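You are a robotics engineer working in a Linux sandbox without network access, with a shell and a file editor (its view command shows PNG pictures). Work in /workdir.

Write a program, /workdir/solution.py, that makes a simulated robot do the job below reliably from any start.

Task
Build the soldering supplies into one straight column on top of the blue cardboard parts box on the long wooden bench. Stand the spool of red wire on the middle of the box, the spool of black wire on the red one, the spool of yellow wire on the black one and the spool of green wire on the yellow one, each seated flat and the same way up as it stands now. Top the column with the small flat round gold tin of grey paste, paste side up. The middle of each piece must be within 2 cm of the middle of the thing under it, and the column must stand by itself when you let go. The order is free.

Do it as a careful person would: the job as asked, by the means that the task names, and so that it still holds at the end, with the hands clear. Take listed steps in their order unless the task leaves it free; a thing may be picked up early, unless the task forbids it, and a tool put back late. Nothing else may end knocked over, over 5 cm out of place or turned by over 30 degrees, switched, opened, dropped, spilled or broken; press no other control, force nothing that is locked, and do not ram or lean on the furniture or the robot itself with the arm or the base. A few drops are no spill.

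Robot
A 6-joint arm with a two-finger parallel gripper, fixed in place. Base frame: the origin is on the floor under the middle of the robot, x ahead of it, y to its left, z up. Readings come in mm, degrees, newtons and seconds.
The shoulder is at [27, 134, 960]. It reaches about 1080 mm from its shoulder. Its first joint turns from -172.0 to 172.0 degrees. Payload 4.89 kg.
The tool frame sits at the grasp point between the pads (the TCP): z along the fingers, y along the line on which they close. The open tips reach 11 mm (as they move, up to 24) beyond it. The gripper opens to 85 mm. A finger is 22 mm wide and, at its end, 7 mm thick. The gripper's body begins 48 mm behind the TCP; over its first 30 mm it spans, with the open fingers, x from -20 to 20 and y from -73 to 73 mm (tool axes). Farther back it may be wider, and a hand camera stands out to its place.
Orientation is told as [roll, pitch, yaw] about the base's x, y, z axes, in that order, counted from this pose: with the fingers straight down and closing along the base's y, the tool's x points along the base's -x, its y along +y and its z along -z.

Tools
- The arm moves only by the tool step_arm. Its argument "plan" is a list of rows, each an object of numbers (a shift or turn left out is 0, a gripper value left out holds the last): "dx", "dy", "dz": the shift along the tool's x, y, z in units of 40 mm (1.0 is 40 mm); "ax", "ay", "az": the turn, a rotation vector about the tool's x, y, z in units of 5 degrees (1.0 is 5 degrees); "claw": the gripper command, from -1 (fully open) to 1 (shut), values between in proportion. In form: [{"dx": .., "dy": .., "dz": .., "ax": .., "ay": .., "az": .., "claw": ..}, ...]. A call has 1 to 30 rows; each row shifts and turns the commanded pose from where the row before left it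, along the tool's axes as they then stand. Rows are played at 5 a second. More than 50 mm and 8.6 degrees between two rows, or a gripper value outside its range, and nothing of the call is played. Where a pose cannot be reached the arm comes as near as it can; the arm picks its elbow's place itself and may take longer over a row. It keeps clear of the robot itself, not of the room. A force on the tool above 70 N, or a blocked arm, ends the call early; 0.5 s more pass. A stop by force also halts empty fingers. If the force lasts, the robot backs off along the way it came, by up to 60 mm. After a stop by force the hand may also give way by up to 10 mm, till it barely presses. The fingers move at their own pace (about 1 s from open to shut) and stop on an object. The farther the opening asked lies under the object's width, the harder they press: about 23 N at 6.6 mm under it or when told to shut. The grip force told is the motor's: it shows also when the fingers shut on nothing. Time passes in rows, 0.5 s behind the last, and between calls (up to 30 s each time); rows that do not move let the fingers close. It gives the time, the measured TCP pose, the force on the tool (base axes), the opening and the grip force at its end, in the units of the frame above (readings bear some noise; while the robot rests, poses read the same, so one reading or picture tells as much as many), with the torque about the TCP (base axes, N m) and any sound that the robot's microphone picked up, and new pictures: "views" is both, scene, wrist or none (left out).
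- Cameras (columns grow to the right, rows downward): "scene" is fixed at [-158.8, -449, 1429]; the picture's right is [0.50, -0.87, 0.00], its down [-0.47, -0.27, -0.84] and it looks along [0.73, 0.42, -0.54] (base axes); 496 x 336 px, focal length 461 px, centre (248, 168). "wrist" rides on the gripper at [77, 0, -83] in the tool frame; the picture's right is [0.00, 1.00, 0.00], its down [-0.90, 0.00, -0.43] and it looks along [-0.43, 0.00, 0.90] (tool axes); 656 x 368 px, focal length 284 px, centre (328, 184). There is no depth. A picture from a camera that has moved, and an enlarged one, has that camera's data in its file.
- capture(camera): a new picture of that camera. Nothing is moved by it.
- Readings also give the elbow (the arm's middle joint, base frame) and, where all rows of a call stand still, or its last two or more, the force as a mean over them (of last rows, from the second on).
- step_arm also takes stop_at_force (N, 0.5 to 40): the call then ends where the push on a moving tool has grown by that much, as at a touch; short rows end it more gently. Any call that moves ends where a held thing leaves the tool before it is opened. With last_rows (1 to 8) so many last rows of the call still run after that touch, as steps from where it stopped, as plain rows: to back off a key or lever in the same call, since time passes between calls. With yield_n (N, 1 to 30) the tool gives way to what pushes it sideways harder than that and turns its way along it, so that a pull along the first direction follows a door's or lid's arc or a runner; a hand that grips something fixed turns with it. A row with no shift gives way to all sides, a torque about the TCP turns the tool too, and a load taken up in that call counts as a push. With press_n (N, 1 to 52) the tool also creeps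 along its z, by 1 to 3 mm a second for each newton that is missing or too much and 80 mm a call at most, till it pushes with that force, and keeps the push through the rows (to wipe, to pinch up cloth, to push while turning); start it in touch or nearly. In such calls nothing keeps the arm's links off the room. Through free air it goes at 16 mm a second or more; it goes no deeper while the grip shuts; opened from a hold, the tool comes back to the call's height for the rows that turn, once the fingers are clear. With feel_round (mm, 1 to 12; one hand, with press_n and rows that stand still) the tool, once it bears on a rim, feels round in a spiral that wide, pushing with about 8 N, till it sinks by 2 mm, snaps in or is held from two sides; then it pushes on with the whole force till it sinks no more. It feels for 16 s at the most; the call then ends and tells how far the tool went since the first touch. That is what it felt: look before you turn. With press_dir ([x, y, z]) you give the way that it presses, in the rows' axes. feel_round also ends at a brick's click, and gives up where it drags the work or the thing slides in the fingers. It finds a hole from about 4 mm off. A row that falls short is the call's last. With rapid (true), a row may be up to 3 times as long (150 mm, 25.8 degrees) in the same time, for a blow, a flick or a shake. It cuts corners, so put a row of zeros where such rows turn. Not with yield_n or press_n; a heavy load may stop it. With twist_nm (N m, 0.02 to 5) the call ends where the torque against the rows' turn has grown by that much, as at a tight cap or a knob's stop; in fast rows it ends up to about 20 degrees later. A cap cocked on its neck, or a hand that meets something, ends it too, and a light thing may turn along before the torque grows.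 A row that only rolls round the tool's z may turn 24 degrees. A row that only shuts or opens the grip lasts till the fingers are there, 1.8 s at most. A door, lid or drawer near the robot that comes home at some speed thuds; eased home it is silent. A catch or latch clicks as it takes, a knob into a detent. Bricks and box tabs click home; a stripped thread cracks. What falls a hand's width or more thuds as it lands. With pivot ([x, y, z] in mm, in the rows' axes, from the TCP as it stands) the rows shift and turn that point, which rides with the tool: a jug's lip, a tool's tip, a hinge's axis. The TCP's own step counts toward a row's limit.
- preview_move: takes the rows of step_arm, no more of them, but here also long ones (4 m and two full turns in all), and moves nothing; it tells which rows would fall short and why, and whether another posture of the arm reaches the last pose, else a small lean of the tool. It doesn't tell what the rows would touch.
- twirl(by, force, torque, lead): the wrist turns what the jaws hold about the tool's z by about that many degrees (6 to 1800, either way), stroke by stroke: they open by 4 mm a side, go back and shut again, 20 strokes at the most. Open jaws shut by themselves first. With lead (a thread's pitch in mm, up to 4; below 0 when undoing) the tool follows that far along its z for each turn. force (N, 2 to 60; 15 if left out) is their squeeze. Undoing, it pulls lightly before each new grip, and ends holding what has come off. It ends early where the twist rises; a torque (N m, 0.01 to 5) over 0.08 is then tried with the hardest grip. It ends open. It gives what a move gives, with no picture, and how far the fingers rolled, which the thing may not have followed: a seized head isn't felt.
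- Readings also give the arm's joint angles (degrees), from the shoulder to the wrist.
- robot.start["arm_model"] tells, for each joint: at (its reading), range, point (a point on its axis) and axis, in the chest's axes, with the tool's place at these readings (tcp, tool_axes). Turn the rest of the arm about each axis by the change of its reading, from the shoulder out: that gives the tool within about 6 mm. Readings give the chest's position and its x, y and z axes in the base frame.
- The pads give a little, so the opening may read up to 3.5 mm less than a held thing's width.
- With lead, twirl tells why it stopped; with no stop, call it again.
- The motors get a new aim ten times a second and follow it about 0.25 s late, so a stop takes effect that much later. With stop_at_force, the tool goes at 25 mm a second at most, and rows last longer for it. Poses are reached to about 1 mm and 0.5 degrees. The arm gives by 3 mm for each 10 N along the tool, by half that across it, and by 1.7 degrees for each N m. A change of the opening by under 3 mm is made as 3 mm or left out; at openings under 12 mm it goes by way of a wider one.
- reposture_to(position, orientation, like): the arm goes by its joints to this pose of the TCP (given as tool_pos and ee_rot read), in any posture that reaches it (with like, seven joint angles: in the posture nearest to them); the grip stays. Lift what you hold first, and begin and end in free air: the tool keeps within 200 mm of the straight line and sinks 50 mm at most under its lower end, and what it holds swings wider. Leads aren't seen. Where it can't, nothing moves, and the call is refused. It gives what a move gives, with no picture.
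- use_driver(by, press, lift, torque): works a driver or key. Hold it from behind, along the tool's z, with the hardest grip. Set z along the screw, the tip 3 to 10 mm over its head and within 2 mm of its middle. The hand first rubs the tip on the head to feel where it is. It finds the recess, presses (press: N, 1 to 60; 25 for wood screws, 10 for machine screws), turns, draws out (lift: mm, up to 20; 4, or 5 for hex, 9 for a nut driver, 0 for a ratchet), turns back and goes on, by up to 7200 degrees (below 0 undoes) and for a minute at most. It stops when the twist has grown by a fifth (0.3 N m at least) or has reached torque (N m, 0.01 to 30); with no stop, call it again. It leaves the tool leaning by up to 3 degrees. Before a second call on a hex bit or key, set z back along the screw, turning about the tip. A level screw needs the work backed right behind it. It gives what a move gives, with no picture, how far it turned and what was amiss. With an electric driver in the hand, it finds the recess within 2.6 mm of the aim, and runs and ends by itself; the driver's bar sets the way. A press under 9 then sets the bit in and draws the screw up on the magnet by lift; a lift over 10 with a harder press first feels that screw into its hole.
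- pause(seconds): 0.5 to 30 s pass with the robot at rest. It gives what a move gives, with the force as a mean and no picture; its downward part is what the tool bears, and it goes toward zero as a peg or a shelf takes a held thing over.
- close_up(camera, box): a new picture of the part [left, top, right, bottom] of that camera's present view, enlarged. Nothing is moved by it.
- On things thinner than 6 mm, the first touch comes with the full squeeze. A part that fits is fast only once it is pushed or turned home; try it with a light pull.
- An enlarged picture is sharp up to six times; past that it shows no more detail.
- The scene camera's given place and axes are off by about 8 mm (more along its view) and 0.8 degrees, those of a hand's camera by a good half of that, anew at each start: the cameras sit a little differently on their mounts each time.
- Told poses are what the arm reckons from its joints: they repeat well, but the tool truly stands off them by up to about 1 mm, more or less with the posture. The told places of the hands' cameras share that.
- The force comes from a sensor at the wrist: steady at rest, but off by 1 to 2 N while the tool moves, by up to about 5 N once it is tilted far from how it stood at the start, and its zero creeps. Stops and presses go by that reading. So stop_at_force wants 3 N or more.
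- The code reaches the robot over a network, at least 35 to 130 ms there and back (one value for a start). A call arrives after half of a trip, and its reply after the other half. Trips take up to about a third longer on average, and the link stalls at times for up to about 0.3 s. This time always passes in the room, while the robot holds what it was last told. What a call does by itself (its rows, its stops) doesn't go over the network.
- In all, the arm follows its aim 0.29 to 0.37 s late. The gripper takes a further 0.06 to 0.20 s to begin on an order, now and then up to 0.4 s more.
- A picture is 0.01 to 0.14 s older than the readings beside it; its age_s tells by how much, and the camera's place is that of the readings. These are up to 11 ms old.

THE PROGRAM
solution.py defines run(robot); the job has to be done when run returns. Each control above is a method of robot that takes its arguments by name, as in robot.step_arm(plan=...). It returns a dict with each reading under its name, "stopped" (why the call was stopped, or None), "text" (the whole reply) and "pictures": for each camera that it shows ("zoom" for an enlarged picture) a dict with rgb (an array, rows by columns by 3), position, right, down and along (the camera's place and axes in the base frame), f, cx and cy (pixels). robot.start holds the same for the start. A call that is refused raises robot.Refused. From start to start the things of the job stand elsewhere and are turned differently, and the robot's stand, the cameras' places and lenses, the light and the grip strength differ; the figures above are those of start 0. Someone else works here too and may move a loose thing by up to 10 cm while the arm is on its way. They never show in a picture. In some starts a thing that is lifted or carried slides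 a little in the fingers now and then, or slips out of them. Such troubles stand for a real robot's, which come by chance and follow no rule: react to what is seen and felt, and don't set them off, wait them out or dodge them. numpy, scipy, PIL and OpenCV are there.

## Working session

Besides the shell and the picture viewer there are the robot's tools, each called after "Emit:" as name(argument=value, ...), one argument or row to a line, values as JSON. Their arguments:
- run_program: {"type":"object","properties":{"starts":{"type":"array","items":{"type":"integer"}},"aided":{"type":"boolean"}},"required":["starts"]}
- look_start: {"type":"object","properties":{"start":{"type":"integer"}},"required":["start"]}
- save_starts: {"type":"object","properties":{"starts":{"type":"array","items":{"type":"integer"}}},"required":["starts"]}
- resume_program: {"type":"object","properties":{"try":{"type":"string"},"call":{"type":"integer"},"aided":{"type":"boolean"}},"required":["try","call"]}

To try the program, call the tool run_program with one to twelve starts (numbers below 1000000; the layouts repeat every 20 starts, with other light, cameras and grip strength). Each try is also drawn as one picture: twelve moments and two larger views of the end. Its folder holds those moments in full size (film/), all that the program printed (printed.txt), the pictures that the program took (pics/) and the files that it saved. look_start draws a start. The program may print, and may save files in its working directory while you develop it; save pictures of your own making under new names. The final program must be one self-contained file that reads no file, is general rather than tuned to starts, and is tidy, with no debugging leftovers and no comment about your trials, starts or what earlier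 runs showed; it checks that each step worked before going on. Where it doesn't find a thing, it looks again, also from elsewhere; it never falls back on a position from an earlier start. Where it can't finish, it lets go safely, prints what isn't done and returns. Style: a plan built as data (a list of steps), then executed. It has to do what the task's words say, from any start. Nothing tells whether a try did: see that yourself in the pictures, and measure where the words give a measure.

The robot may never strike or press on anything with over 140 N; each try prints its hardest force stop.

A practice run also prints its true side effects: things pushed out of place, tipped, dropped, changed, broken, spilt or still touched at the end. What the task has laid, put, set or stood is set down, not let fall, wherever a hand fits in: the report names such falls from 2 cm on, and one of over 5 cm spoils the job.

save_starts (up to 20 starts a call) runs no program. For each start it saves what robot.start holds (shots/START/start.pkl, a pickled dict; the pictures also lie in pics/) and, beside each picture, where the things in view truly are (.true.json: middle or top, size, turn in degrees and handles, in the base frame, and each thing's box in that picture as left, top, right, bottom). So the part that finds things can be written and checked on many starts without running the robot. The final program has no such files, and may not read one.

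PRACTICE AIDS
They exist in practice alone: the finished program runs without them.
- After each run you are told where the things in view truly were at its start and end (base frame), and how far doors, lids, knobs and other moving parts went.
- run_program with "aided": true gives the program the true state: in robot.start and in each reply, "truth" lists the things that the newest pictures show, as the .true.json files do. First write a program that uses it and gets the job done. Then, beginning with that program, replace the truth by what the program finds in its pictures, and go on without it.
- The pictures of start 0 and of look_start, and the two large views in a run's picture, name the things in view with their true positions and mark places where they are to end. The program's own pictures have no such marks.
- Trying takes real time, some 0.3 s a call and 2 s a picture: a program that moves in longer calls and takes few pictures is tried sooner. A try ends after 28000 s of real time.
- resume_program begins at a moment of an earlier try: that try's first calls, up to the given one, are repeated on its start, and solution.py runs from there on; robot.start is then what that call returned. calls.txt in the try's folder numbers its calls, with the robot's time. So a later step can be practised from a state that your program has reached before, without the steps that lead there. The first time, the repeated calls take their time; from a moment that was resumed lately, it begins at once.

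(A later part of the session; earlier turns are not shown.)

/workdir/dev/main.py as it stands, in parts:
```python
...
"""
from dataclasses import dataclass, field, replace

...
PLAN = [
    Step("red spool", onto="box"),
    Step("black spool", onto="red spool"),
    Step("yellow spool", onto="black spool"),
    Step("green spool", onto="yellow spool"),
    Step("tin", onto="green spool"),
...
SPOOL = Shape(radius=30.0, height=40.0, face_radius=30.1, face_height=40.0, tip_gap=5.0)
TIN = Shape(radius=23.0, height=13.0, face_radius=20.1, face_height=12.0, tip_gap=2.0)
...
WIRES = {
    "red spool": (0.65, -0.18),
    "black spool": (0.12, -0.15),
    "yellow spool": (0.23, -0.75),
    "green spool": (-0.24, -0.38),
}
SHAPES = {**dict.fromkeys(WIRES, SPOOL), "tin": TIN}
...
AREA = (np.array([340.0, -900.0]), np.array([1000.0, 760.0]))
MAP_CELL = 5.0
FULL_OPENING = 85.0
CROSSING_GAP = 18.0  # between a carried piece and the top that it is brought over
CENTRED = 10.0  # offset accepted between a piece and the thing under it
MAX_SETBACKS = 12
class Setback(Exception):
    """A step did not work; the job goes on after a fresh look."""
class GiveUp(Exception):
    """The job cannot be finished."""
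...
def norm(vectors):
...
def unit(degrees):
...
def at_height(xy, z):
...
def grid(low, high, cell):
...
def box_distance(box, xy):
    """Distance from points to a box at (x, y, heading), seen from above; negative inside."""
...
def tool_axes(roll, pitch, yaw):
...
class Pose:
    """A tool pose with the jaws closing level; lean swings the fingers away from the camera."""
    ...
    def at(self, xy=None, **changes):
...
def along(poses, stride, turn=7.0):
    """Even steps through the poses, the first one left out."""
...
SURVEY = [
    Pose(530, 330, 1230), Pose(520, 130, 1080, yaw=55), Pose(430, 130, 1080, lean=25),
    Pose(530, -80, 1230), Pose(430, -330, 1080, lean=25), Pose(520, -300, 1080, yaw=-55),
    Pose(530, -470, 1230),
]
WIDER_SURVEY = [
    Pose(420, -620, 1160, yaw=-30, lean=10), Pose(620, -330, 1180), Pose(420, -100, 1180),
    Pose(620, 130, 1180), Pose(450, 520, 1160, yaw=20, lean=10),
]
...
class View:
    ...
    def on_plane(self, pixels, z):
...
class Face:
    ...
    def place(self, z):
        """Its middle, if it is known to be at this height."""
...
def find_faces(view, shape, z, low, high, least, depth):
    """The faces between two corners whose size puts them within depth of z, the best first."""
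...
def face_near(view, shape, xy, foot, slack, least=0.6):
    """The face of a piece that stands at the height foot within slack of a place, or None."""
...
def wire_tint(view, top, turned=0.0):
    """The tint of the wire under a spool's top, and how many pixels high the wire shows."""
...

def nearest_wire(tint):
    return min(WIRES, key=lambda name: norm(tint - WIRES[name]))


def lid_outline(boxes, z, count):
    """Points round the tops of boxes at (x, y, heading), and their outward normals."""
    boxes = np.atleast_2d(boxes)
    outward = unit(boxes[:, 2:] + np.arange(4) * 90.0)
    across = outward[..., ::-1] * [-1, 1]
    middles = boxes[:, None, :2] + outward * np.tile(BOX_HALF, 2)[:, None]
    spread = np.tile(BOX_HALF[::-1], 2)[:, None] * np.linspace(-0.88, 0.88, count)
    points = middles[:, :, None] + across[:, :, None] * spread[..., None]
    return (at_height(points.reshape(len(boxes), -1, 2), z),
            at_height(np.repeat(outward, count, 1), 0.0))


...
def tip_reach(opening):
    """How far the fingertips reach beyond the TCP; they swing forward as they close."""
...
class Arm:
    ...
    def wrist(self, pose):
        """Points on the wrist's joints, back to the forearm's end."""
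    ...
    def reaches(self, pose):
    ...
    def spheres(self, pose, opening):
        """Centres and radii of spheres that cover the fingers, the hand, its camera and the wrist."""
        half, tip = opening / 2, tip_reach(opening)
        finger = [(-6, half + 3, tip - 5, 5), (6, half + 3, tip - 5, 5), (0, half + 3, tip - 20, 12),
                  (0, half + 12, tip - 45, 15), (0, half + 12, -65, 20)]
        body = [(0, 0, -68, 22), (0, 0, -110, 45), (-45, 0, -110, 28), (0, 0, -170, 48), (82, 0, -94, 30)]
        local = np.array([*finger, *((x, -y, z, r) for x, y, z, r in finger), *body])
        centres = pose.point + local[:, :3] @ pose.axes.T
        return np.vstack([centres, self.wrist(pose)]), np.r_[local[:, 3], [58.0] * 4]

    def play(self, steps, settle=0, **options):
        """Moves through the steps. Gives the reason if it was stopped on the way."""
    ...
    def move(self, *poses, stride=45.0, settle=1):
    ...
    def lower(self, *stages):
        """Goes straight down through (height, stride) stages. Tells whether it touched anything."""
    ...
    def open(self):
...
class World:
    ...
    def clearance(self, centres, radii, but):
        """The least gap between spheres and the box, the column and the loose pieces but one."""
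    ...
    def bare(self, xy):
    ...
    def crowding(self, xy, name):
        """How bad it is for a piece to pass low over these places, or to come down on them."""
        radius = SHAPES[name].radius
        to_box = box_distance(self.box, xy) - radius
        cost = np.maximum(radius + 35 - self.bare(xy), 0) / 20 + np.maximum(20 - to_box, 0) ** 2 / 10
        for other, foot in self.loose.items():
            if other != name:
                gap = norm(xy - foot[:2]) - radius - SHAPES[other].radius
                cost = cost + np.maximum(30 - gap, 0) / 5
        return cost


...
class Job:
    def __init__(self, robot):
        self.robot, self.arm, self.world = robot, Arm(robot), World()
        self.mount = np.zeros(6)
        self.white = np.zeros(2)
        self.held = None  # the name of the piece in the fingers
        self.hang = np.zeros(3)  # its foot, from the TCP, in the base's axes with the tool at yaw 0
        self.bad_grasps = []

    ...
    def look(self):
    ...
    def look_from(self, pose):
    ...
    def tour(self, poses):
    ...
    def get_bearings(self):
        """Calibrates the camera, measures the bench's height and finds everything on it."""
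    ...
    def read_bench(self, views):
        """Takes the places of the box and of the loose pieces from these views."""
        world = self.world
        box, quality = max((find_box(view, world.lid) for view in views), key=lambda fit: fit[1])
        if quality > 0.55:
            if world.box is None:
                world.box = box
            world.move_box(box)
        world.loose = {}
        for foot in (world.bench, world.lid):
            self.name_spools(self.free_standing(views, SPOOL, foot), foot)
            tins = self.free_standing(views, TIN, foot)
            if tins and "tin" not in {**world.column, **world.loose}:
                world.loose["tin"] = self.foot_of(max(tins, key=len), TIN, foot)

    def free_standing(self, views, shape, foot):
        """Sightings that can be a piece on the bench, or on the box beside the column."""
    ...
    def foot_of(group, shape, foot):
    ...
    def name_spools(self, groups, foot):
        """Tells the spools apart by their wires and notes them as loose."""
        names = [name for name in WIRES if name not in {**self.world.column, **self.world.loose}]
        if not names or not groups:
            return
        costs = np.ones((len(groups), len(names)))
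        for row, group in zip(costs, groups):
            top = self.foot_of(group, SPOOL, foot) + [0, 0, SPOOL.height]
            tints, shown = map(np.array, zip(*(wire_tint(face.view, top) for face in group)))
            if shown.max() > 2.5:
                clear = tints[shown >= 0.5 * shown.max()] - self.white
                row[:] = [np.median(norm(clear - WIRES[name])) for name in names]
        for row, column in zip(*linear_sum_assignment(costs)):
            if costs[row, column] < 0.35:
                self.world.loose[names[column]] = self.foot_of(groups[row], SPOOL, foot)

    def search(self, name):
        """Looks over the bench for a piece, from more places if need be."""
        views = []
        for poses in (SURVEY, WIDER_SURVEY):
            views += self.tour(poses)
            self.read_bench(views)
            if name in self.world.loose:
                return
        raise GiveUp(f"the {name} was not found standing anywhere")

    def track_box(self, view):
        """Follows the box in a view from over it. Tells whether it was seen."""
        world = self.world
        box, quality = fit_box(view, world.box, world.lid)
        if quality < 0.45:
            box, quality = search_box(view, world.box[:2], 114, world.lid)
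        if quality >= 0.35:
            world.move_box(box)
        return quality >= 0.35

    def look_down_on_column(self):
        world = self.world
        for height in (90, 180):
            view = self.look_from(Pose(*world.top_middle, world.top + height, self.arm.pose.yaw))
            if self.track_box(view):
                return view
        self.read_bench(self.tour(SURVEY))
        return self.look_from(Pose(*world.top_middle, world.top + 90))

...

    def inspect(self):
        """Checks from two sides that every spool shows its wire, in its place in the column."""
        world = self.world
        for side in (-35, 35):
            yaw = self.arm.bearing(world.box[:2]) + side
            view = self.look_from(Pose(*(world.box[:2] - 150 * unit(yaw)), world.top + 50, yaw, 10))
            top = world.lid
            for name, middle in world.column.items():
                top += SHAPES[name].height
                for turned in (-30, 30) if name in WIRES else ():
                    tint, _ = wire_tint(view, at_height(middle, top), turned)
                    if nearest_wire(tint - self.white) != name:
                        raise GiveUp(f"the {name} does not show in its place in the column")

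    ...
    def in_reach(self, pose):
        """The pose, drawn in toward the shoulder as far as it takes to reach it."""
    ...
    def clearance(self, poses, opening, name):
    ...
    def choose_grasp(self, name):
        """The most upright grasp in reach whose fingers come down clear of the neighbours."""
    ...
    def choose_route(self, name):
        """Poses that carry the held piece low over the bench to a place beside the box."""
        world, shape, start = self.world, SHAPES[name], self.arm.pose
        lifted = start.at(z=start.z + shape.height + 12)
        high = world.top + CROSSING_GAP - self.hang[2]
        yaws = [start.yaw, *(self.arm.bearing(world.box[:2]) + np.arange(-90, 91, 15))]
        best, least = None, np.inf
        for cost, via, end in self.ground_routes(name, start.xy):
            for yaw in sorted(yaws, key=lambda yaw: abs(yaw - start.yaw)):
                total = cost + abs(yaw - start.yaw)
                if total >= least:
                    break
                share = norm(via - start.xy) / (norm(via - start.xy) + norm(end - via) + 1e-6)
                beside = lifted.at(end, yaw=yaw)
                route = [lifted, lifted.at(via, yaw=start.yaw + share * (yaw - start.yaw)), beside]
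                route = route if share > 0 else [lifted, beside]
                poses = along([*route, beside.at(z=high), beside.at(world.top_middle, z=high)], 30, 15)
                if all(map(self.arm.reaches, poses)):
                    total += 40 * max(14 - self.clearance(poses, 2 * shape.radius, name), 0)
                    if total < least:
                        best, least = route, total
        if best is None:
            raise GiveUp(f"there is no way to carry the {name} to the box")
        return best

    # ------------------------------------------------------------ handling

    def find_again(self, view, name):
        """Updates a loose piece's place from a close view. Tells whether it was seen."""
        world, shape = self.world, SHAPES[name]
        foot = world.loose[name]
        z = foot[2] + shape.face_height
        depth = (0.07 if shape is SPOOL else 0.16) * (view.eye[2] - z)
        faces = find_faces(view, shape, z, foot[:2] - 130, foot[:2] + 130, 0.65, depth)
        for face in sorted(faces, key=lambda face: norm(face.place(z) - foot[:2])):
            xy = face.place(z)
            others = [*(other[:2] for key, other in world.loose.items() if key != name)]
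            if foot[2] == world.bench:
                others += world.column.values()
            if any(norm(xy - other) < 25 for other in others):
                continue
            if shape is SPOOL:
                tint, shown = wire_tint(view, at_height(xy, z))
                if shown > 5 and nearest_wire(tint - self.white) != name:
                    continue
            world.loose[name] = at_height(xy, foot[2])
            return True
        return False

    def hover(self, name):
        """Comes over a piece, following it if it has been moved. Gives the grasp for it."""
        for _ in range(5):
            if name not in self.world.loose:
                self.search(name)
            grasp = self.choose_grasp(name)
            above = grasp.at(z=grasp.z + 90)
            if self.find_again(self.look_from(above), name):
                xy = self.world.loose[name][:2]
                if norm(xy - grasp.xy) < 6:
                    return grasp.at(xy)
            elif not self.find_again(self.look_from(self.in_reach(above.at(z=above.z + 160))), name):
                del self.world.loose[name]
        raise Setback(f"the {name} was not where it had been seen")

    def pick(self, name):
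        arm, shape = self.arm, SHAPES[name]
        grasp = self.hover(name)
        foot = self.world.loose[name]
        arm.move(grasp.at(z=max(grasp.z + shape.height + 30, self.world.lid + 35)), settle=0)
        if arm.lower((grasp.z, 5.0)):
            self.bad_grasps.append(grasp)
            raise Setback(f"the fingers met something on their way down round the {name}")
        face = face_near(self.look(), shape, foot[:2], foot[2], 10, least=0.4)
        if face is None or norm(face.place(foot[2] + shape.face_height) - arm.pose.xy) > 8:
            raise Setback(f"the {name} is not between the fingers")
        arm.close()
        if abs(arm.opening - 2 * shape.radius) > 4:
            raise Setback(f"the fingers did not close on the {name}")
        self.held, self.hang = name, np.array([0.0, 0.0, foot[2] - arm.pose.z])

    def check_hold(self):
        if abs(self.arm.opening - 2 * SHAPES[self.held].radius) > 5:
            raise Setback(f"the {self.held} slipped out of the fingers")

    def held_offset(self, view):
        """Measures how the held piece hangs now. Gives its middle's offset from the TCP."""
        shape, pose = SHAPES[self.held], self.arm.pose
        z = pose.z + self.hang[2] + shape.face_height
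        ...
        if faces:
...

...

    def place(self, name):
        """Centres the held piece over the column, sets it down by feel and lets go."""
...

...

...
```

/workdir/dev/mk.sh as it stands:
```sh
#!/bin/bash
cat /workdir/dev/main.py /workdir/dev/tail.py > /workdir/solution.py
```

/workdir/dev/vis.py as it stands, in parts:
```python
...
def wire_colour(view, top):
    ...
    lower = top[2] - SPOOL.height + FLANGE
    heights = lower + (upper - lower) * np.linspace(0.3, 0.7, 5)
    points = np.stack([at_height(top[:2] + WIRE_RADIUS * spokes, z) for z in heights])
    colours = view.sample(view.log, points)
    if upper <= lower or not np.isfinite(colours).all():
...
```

```bash
cd /workdir && cp dev/main.py dev/main_v1.py && python3 - <<'EOF'
s=open('dev/main.py').read()
def rep(a,b,n=1):
    global s
    assert s.count(a)==n,(s.count(a),a)
    s=s.replace(a,b)
def between(a,b,new):
    global s
    i=s.index(a); j=s.index(b,i) if b else len(s)
    s=s[:i]+new+s[j:]

rep('from dataclasses import','from contextlib import suppress\nfrom dataclasses import')
between('    "red spool": (0.65','}\nSHAPES','''    "red spool": (0.82, -0.10),
    "black spool": (0.10, -0.10),
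    "yellow spool": (0.25, -1.03),
    "green spool": (-0.33, -0.45),
''')
between('def nearest_wire','def lid_outline','''def tint_error(tints, name):
    """How far tints are from a wire's, which looks paler where little of it shows."""
    neutral = np.array(WIRES["black spool"])
    shades = neutral + np.linspace(0.55, 1.15, 7)[:, None] * (WIRES[name] - neutral)
    return norm(tints[..., None, :] - shades).min(-1)


def nearest_wire(tint):
    return min(WIRES, key=lambda name: tint_error(tint, name))


''')
rep('np.median(norm(clear - WIRES[name])) for name','np.median(tint_error(clear, name)) for name')
rep('shown > 5 and nearest_wire','shown > 7 and nearest_wire')
rep('''        self.hang = np.zeros(3)  # its foot, from the TCP, in the base's axes with the tool at yaw 0
''','''        self.ahead = 0.0  # of its middle from the TCP, along the hand's heading
        self.hang = 0.0  # of its foot below the TCP
''')
rep('''        world.loose = {}
        for foot in (world.bench, world.lid):''','''        known, world.loose = world.loose, {}
        for foot in (world.bench, world.lid):''')
rep('''                world.loose["tin"] = self.foot_of(max(tins, key=len), TIN, foot)
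''','''                world.loose["tin"] = self.foot_of(max(tins, key=len), TIN, foot)
        world.loose = {**known, **world.loose}
''')
between('    def search(self, name):','    def track_box','''    def find_again(self, view, name):
        """Updates a loose piece's place from a close view. Tells whether it was seen."""
        world, shape = self.world, SHAPES[name]
        foot = world.loose[name]
        z = foot[2] + shape.face_height
        depth = (0.07 if shape is SPOOL else 0.16) * (view.eye[2] - z)
        faces = find_faces(view, shape, z, foot[:2] - 130, foot[:2] + 130, 0.65, depth)
        others = [other[:2] for key, other in world.loose.items() if key != name]
        if foot[2] == world.bench:
            others += world.column.values()
        for xy in sorted((face.place(z) for face in faces), key=lambda xy: norm(xy - foot[:2])):
            if any(norm(xy - other) < 25 for other in others):
                continue
            if shape is SPOOL:
                tint, shown = wire_tint(view, at_height(xy, z))
                if shown > 7 and nearest_wire(tint - self.white) != name:
                    continue
            world.loose[name] = at_height(xy, foot[2])
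            return True
        return False

    def search(self, name):
        """Looks for a piece round its last place, then all over the bench."""
        world, views = self.world, []
        if name in world.loose:
            above = Pose(*world.loose[name][:2], world.top + 200, self.arm.pose.yaw)
            if self.find_again(self.look_from(self.in_reach(above)), name):
                return
            del world.loose[name]
        for poses in (SURVEY, WIDER_SURVEY):
            views += self.tour(poses)
            self.read_bench(views)
            if name in world.loose:
                return
        raise GiveUp(f"the {name} was not found standing anywhere")

''')
between('    def look_down_on_column','    def inspect','''    def note_top(self, view, name):
        """Tells whether the view shows this piece on the column; if centred, it joins it."""
        world, shape = self.world, SHAPES[name]
        face = face_near(view, shape, world.top_middle, world.top, 32 if world.column else 80)
        if face is None:
            return False
        middle = face.place(world.top + shape.face_height)
        if norm(middle - world.top_middle) <= CENTRED:
            world.column[name] = middle
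            world.loose.pop(name, None)
        else:
            world.loose[name] = at_height(middle, world.top)
        return True

    def check_top(self, name):
        """Finds out what tops the column now, where the named piece may just have been added."""
        world, views = self.world, []
        bearing = self.arm.bearing(world.top_middle)
        for rise, yaw in ((90, self.arm.pose.yaw), (180, bearing - 30), (120, bearing + 30)):
            above = Pose(*world.top_middle, world.top + rise, yaw)
            views.append(self.look_from(self.in_reach(above)))
            self.track_box(views[-1])
            if self.note_top(views[-1], name):
                return
        while world.column:
            name, _ = world.column.popitem()
            if any(self.note_top(view, name) for view in views):
                return

''')
rep('lifted = start.at(z=start.z + shape.height + 12)','lifted = start.at(z=start.z + shape.height + 8)')
rep('high = world.top + CROSSING_GAP - self.hang[2]','high = self.crossing_height')
between('    # ------------------------------------------------------------ handling',None,'''    # ------------------------------------------------------------ handling

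    @property
    def holding(self):
        return self.held is not None and abs(self.arm.opening - 2 * SHAPES[self.held].radius) <= 5

    @property
    def crossing_height(self):
        return self.world.top + CROSSING_GAP + self.hang

    def over_column(self):
        """The pose that holds the piece just over the column, centred on it and on the box."""
        pose, world = self.arm.pose, self.world
        middle = (world.top_middle + world.box[:2]) / 2
        return pose.at(middle - self.ahead * unit(pose.yaw), z=self.crossing_height)

    def hover(self, name):
        """Comes over a piece, following it if it has been moved. Gives the grasp for it."""
        if name not in self.world.loose:
            self.search(name)
        for _ in range(5):
            grasp = self.choose_grasp(name)
            if not self.find_again(self.look_from(grasp.at(z=grasp.z + 90)), name):
                self.search(name)
            elif norm(self.world.loose[name][:2] - grasp.xy) < 6:
                return grasp.at(self.world.loose[name])
        raise Setback(f"the {name} was not where it had been seen")

    def pick(self, name):
        arm, shape = self.arm, SHAPES[name]
        grasp = self.hover(name)
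        foot = self.world.loose[name]
        arm.move(grasp.at(z=max(grasp.z + shape.height + 30, self.world.lid + 35)), settle=0)
        if arm.lower((grasp.z, 5.0)):
            self.bad_grasps.append(grasp)
            raise Setback(f"the fingers met something on their way down round the {name}")
        face = face_near(self.look(), shape, foot[:2], foot[2], 10, least=0.4)
        if face is None or norm(face.place(foot[2] + shape.face_height) - arm.pose.xy) > 8:
            raise Setback(f"the {name} is not between the fingers")
        arm.close()
        if abs(arm.opening - 2 * shape.radius) > 4:
            raise Setback(f"the fingers did not close on the {name}")
        self.held, self.ahead, self.hang = name, 0.0, arm.pose.z - foot[2]

    def check_hold(self):
        if not self.holding:
            raise Setback(f"the {self.held} slipped out of the fingers")

    def measure_hold(self, view):
        """Measures how the held piece hangs now, as it may have slid in the fingers."""
        shape, pose = SHAPES[self.held], self.arm.pose
        z = pose.z - self.hang + shape.face_height
        faces = [face for slide in (0, 5, 10, 15)
                 for face in find_faces(view, shape, z - slide, pose.xy - 14, pose.xy + 14, 0.5, 10)]
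        if faces:
            centre = max(faces, key=lambda face: face.quality).centre
            self.ahead = (centre[:2] - pose.xy) @ unit(pose.yaw)
            self.hang = max(pose.z - centre[2] + shape.face_height, self.hang - 2)

    def carry(self, name):
        """Brings the held piece over the column. It stays low for as long as it can."""
        arm, world = self.arm, self.world
        if world.loose[name][2] == world.bench:
            arm.move(*self.choose_route(name), stride=35)
            self.check_hold()
            self.measure_hold(self.look())
        raised = arm.pose.at(z=max(self.crossing_height, arm.pose.z))
        arm.move(raised, self.over_column().at(z=raised.z), stride=48)
        self.check_hold()

    def centre(self):
        """Lines the held piece up with the column, following the box if it has been moved."""
        for _ in range(4):
            view = self.look()
            seen = self.track_box(view)
            self.measure_hold(view)
            pose = self.over_column()
            close = norm(pose.xy - self.arm.pose.xy) < 6
            self.arm.move(pose if seen else pose.at(z=pose.z + 100))
            self.check_hold()
            if seen and close:
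                return
        raise Setback("the box is not where it was")

    def set_down(self, name):
        """Lowers the held piece onto the column by feel and lets go."""
        arm, world = self.arm, self.world
        seat = world.top + self.hang
        touched = arm.lower((seat + 7, 3.0), (seat - 10, 1.0))
        self.check_hold()
        if arm.pose.z > seat + 10:
            self.measure_hold(self.look())
        if not touched or arm.pose.z - self.hang > world.top + 10:
            raise Setback(f"the {name} did not come to rest on the {world.top_name}")
        arm.open()
        self.held = None
        del world.loose[name]

    def park(self):
        """Lowers the held piece onto the nearest free spot of the bench."""
        arm, world = self.arm, self.world
        down = arm.pose.at(z=world.bench + self.hang)
        spots = down.xy + grid([-240, -240], [241, 241], 20).reshape(-1, 2)
        costs = 100 * world.crowding(spots, self.held) + norm(spots - down.xy)
        for spot in map(down.at, spots[np.argsort(costs)]):
            if arm.reaches(spot) and self.clearance([spot], FULL_OPENING, self.held) > 10:
                raised = arm.pose.at(z=max(arm.pose.z, self.crossing_height + 15))
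                route = [arm.pose, raised, raised.at(spot.xy), spot.at(z=spot.z + 70)]
                if norm(spot.xy - down.xy) > 1:
                    arm.play(along(route, 35))
                break
        if self.holding:
            arm.lower((down.z + 12, 5.0), (down.z - 12, 1.5))

    def free_hand(self):
        """Sets down whatever is still held, opens and draws the hand up."""
        arm = self.arm
        if self.holding:
            self.park()
        if self.held:
            self.world.loose[self.held] = at_height(arm.pose.xy, self.world.bench)
        arm.open()
        self.held = None
        arm.play(along([arm.pose, self.in_reach(arm.pose.at(z=arm.pose.z + 70))], 25))

    # ------------------------------------------------------------ the steps

    def open_steps(self):
        return [step for step in PLAN if step.piece not in self.world.column]

    def stack(self, step):
        if self.world.top_name != step.onto:
            raise GiveUp(f"the {step.onto} does not top the column")
        self.pick(step.piece)
        self.carry(step.piece)
        self.centre()
        self.set_down(step.piece)
        self.check_top(step.piece)
        if step.piece not in self.world.column:
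            raise Setback(f"the {step.piece} is not seated on the middle of the {step.onto}")

    def recover(self):
        """Frees the hand and finds out where the piece that it had has ended up."""
        world, name = self.world, self.held
        at_box = box_distance(world.box, self.arm.pose.xy) < 70
        self.free_hand()
        if name and at_box:
            self.check_top(name)
        if name in world.loose and world.loose[name][2] == world.bench:
            self.search(name)

    def build(self):
        self.arm.open()
        self.get_bearings()
        setbacks = 0
        while self.open_steps():
            step = self.open_steps()[0]
            try:
                self.stack(step)
                print(f"The {step.piece} stands on the {step.onto}.")
            except Setback as setback:
                print(f"Setback: {setback}.")
                setbacks += 1
                if setbacks > MAX_SETBACKS:
                    raise GiveUp("there were too many setbacks") from setback
                self.recover()
        self.inspect()


def run(robot):
    job = Job(robot)
    try:
        job.build()
        print("The column is built and checked.")
    except (GiveUp, Setback, robot.Refused) as reason:
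        print(f"Stopped: {reason}.")
        for step in job.open_steps():
            print(f"Not done: the {step.piece} onto the {step.onto}.")
        with suppress(robot.Refused):
            job.free_hand()
''')
open('dev/main.py','w').write(s)
EOF
python3 -m pyflakes dev/main.py 2>&1 | head; python3 -c "import sys; sys.path.insert(0,'dev'); import main"; awk 'length>100{print FILENAME":"FNR": "length": "$0}' dev/main.py
```

```text
python3.13: No module named pyflakes
dev/main.py:314: 102:     points = np.stack([at_height(arc, z) for z in lower + (upper - lower) * np.linspace(0.3, 0.7, 5)])
dev/main.py:379: 106:         scores.append(np.nan_to_num(np.clip(inside - outside, -0.3, 1.0) + np.clip(blue, 0, 0.4)).mean(1))
dev/main.py:418: 101:                 errors.append((norm(face.view.on_plane(face.rim, z) - xy) - SPOOL.face_radius) / 0.6)
dev/main.py:434: 106:         tones = cv2.GaussianBlur(np.stack([green - red - 0.36 * (blue - red), blue - red], -1), (0, 0), 1)
dev/main.py:484: 107:         left = at_height(unit(self.bearing(centre[:2]) + np.degrees(np.arccos(self.side / distance))), 0.0)
dev/main.py:493: 102:         """Centres and radii of spheres that cover the fingers, the hand, its camera and the wrist."""
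dev/main.py:495: 101:         finger = [(-6, half + 3, tip - 5, 5), (6, half + 3, tip - 5, 5), (0, half + 3, tip - 20, 12),
dev/main.py:497: 106:         body = [(0, 0, -68, 22), (0, 0, -110, 45), (-45, 0, -110, 28), (0, 0, -170, 48), (82, 0, -94, 30)]
dev/main.py:504: 102:         point, axes, rows = np.array(self.reading["tool_pos"]), tool_axes(*self.reading["ee_rot"]), []
dev/main.py:508: 101:             rows.append(dict(zip(("dx", "dy", "dz", "ax", "ay", "az"), map(float, [*shift, *turn]))))
dev/main.py:585: 101:         return min((np.hypot(np.maximum(aside, 0), np.maximum(centres[:, 2] - top, 0)) - radii).min()
dev/main.py:589: 101:         cells = np.rint((xy - AREA[0]) / MAP_CELL).astype(int).clip(0, np.array(self.room.shape) - 1)
dev/main.py:596: 101:         cost = np.maximum(radius + 35 - self.bare(xy), 0) / 20 + np.maximum(20 - to_box, 0) ** 2 / 10
dev/main.py:690: 102:         return at_height(np.median([face.place(foot + shape.face_height) for face in group], 0), foot)
dev/main.py:841: 111:                 tried = sum(norm(bad.xy - pose.xy) < 15 and abs(bad.yaw - yaw) < 25 for bad in self.bad_grasps)
dev/main.py:857: 103:         vias = grid(np.minimum(start, world.box[:2]) - 160, np.maximum(start, world.box[:2]) + 160, 30)
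dev/main.py:885: 103:                 poses = along([*route, beside.at(z=high), beside.at(world.top_middle, z=high)], 30, 15)
dev/main.py:947: 101:                  for face in find_faces(view, shape, z - slide, pose.xy - 14, pose.xy + 14, 0.5, 10)]
```

```bash
cd /workdir && python3 - <<'EOF'
s=open('dev/main.py').read()
def rep(a,b,n=1):
    global s
    assert s.count(a)==n,(s.count(a),a)
    s=s.replace(a,b)
rep('''    points = np.stack([at_height(arc, z) for z in lower + (upper - lower) * np.linspace(0.3, 0.7, 5)])
''','''    heights = lower + (upper - lower) * np.linspace(0.3, 0.7, 5)
    points = np.stack([at_height(arc, z) for z in heights])
''')
rep('''        scores.append(np.nan_to_num(np.clip(inside - outside, -0.3, 1.0) + np.clip(blue, 0, 0.4)).mean(1))
''','''        evidence = np.clip(inside - outside, -0.3, 1.0) + np.clip(blue, 0, 0.4)
        scores.append(np.nan_to_num(evidence).mean(1))
''')
rep('''                errors.append((norm(face.view.on_plane(face.rim, z) - xy) - SPOOL.face_radius) / 0.6)
''','''                radii = norm(face.view.on_plane(face.rim, z) - xy)
                errors.append((radii - SPOOL.face_radius) / 0.6)
''')
rep('''        tones = cv2.GaussianBlur(np.stack([green - red - 0.36 * (blue - red), blue - red], -1), (0, 0), 1)
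''','''        hue, saturation = green - red - 0.36 * (blue - red), red - blue
        tones = cv2.GaussianBlur(np.stack([hue, saturation], -1), (0, 0), 1)
''')
rep('''        left = at_height(unit(self.bearing(centre[:2]) + np.degrees(np.arccos(self.side / distance))), 0.0)
''','''        aside = np.degrees(np.arccos(self.side / distance))
        left = at_height(unit(self.bearing(centre[:2]) + aside), 0.0)
''')
rep('''        """Centres and radii of spheres that cover the fingers, the hand, its camera and the wrist."""
''','''        """Centres and radii of spheres that cover the fingers, the hand, its camera and wrist."""
''')
rep('''        finger = [(-6, half + 3, tip - 5, 5), (6, half + 3, tip - 5, 5), (0, half + 3, tip - 20, 12),
                  (0, half + 12, tip - 45, 15), (0, half + 12, -65, 20)]
        body = [(0, 0, -68, 22), (0, 0, -110, 45), (-45, 0, -110, 28), (0, 0, -170, 48), (82, 0, -94, 30)]
''','''        finger = [(-6, half + 3, tip - 5, 5), (6, half + 3, tip - 5, 5),
                  (0, half + 3, tip - 20, 12), (0, half + 12, tip - 45, 15), (0, half + 12, -65, 20)]
        body = [(0, 0, -68, 22), (0, 0, -110, 45), (-45, 0, -110, 28), (0, 0, -170, 48),
                (82, 0, -94, 30)]
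''')
rep('''        finger = [(-6, half + 3, tip - 5, 5), (6, half + 3, tip - 5, 5),
                  (0, half + 3, tip - 20, 12), (0, half + 12, tip - 45, 15), (0, half + 12, -65, 20)]
''','''        pad, link = half + 3, half + 12
        finger = [(-6, pad, tip - 5, 5), (6, pad, tip - 5, 5), (0, pad, tip - 20, 12),
                  (0, link, tip - 45, 15), (0, link, -65, 20)]
''')
rep('''        half, tip = opening / 2, tip_reach(opening)
        pad, link = half + 3, half + 12
''','''        pad, link, tip = opening / 2 + 3, opening / 2 + 12, tip_reach(opening)
''')
rep('''        point, axes, rows = np.array(self.reading["tool_pos"]), tool_axes(*self.reading["ee_rot"]), []
''','''        point, axes, rows = self.pose.point, tool_axes(*self.reading["ee_rot"]), []
''')
rep('''            rows.append(dict(zip(("dx", "dy", "dz", "ax", "ay", "az"), map(float, [*shift, *turn]))))
''','''            values = map(float, [*shift, *turn])
            rows.append(dict(zip(("dx", "dy", "dz", "ax", "ay", "az"), values)))
''')
rep('''        return min((np.hypot(np.maximum(aside, 0), np.maximum(centres[:, 2] - top, 0)) - radii).min()
                   for aside, top in solids)
''','''        gaps = [np.hypot(aside.clip(0), (centres[:, 2] - top).clip(0)) for aside, top in solids]
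        return np.min(gaps - radii)
''')
rep('''        cells = np.rint((xy - AREA[0]) / MAP_CELL).astype(int).clip(0, np.array(self.room.shape) - 1)
''','''        """How far the bare wood reaches round these places."""
        cells = np.rint((xy - AREA[0]) / MAP_CELL).astype(int)
        cells = cells.clip(0, np.array(self.room.shape) - 1)
''')
rep('''        cost = np.maximum(radius + 35 - self.bare(xy), 0) / 20 + np.maximum(20 - to_box, 0) ** 2 / 10
''','''        cost = (radius + 35 - self.bare(xy)).clip(0) / 20 + (20 - to_box).clip(0) ** 2 / 10
''')
rep('cost = cost + np.maximum(30 - gap, 0) / 5','cost = cost + (30 - gap).clip(0) / 5')
rep('''        return at_height(np.median([face.place(foot + shape.face_height) for face in group], 0), foot)
''','''        places = [face.place(foot + shape.face_height) for face in group]
        return at_height(np.median(places, 0), foot)
''')
rep('''                tried = sum(norm(bad.xy - pose.xy) < 15 and abs(bad.yaw - yaw) < 25 for bad in self.bad_grasps)
''','''                tried = sum(norm(bad.xy - pose.xy) < 15 and abs(bad.yaw - yaw) < 25
                            for bad in self.bad_grasps)
''')
rep('''        vias = grid(np.minimum(start, world.box[:2]) - 160, np.maximum(start, world.box[:2]) + 160, 30)
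        vias = np.vstack([start, vias.reshape(-1, 2)])
''','''        low, high = np.sort([start, world.box[:2]], 0)
        vias = np.vstack([start, grid(low - 160, high + 160, 30).reshape(-1, 2)])
''')
rep('''                poses = along([*route, beside.at(z=high), beside.at(world.top_middle, z=high)], 30, 15)
''','''                raised = beside.at(z=self.crossing_height)
                poses = along([*route, raised, raised.at(world.top_middle)], 30, 15)
''')
rep('''        high = self.crossing_height
''','')
rep('''        faces = [face for slide in (0, 5, 10, 15)
                 for face in find_faces(view, shape, z - slide, pose.xy - 14, pose.xy + 14, 0.5, 10)]
''','''        low, high = pose.xy - 14, pose.xy + 14
        faces = [face for slide in (0, 5, 10, 15)
                 for face in find_faces(view, shape, z - slide, low, high, 0.5, 10)]
''')
rep('self.hang = max(pose.z - centre[2] + shape.face_height, self.hang - 2)','self.hang = max(self.hang, pose.z - centre[2] + shape.face_height)')
rep('(seat - 10, 1.0)','(seat - 16, 1.0)')
rep('''            above = Pose(*world.loose[name][:2], world.top + 200, self.arm.pose.yaw)
''','''            height = max(world.top + 90, world.bench + 260)
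            above = Pose(*world.loose[name][:2], height, self.arm.pose.yaw)
''')
open('dev/main.py','w').write(s)
EOF
awk 'length>100{print FILENAME":"FNR": "length": "$0}' dev/main.py; python3 dev/miss.py runs/006_start2 runs/007_start5 runs/007_start13 runs/007_start17 | grep '^runs'; dev/mk.sh
```

```text
runs/006_start2 {'red spool': [543.0, 91.0, 780.0], 'yellow spool': [524.0, 417.0, 780.0], 'green spool': [656.0, -499.0, 780.0], 'black spool': [528.0, -385.0, 780.0], 'tin': [515.0, -230.0, 780.0]} [ 660.57667953 -199.67246682   60.77495093]
runs/007_start5 {'black spool': [607.0, -196.0, 781.0], 'green spool': [674.0, -487.0, 781.0], 'red spool': [626.0, 367.0, 781.0], 'yellow spool': [698.0, 464.0, 781.0], 'tin': [758.0, -605.0, 781.0]} [621.74769148   8.84429381 134.6927303 ]
runs/007_start13 {'black spool': [704.0, -467.0, 782.0], 'green spool': [633.0, -379.0, 782.0], 'yellow spool': [725.0, 152.0, 782.0], 'red spool': [540.0, 82.0, 782.0], 'tin': [575.0, -501.0, 782.0]} [643.9103848  -67.34659641 108.98475665]
runs/007_start17 {'black spool': [637.0, -431.0, 782.0], 'green spool': [547.0, -532.0, 782.0], 'red spool': [614.0, 85.0, 782.0], 'yellow spool': [578.0, 507.0, 782.0], 'tin': [535.0, -668.0, 782.0]} [ 590.15980105 -188.86992271    9.61668471]
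```

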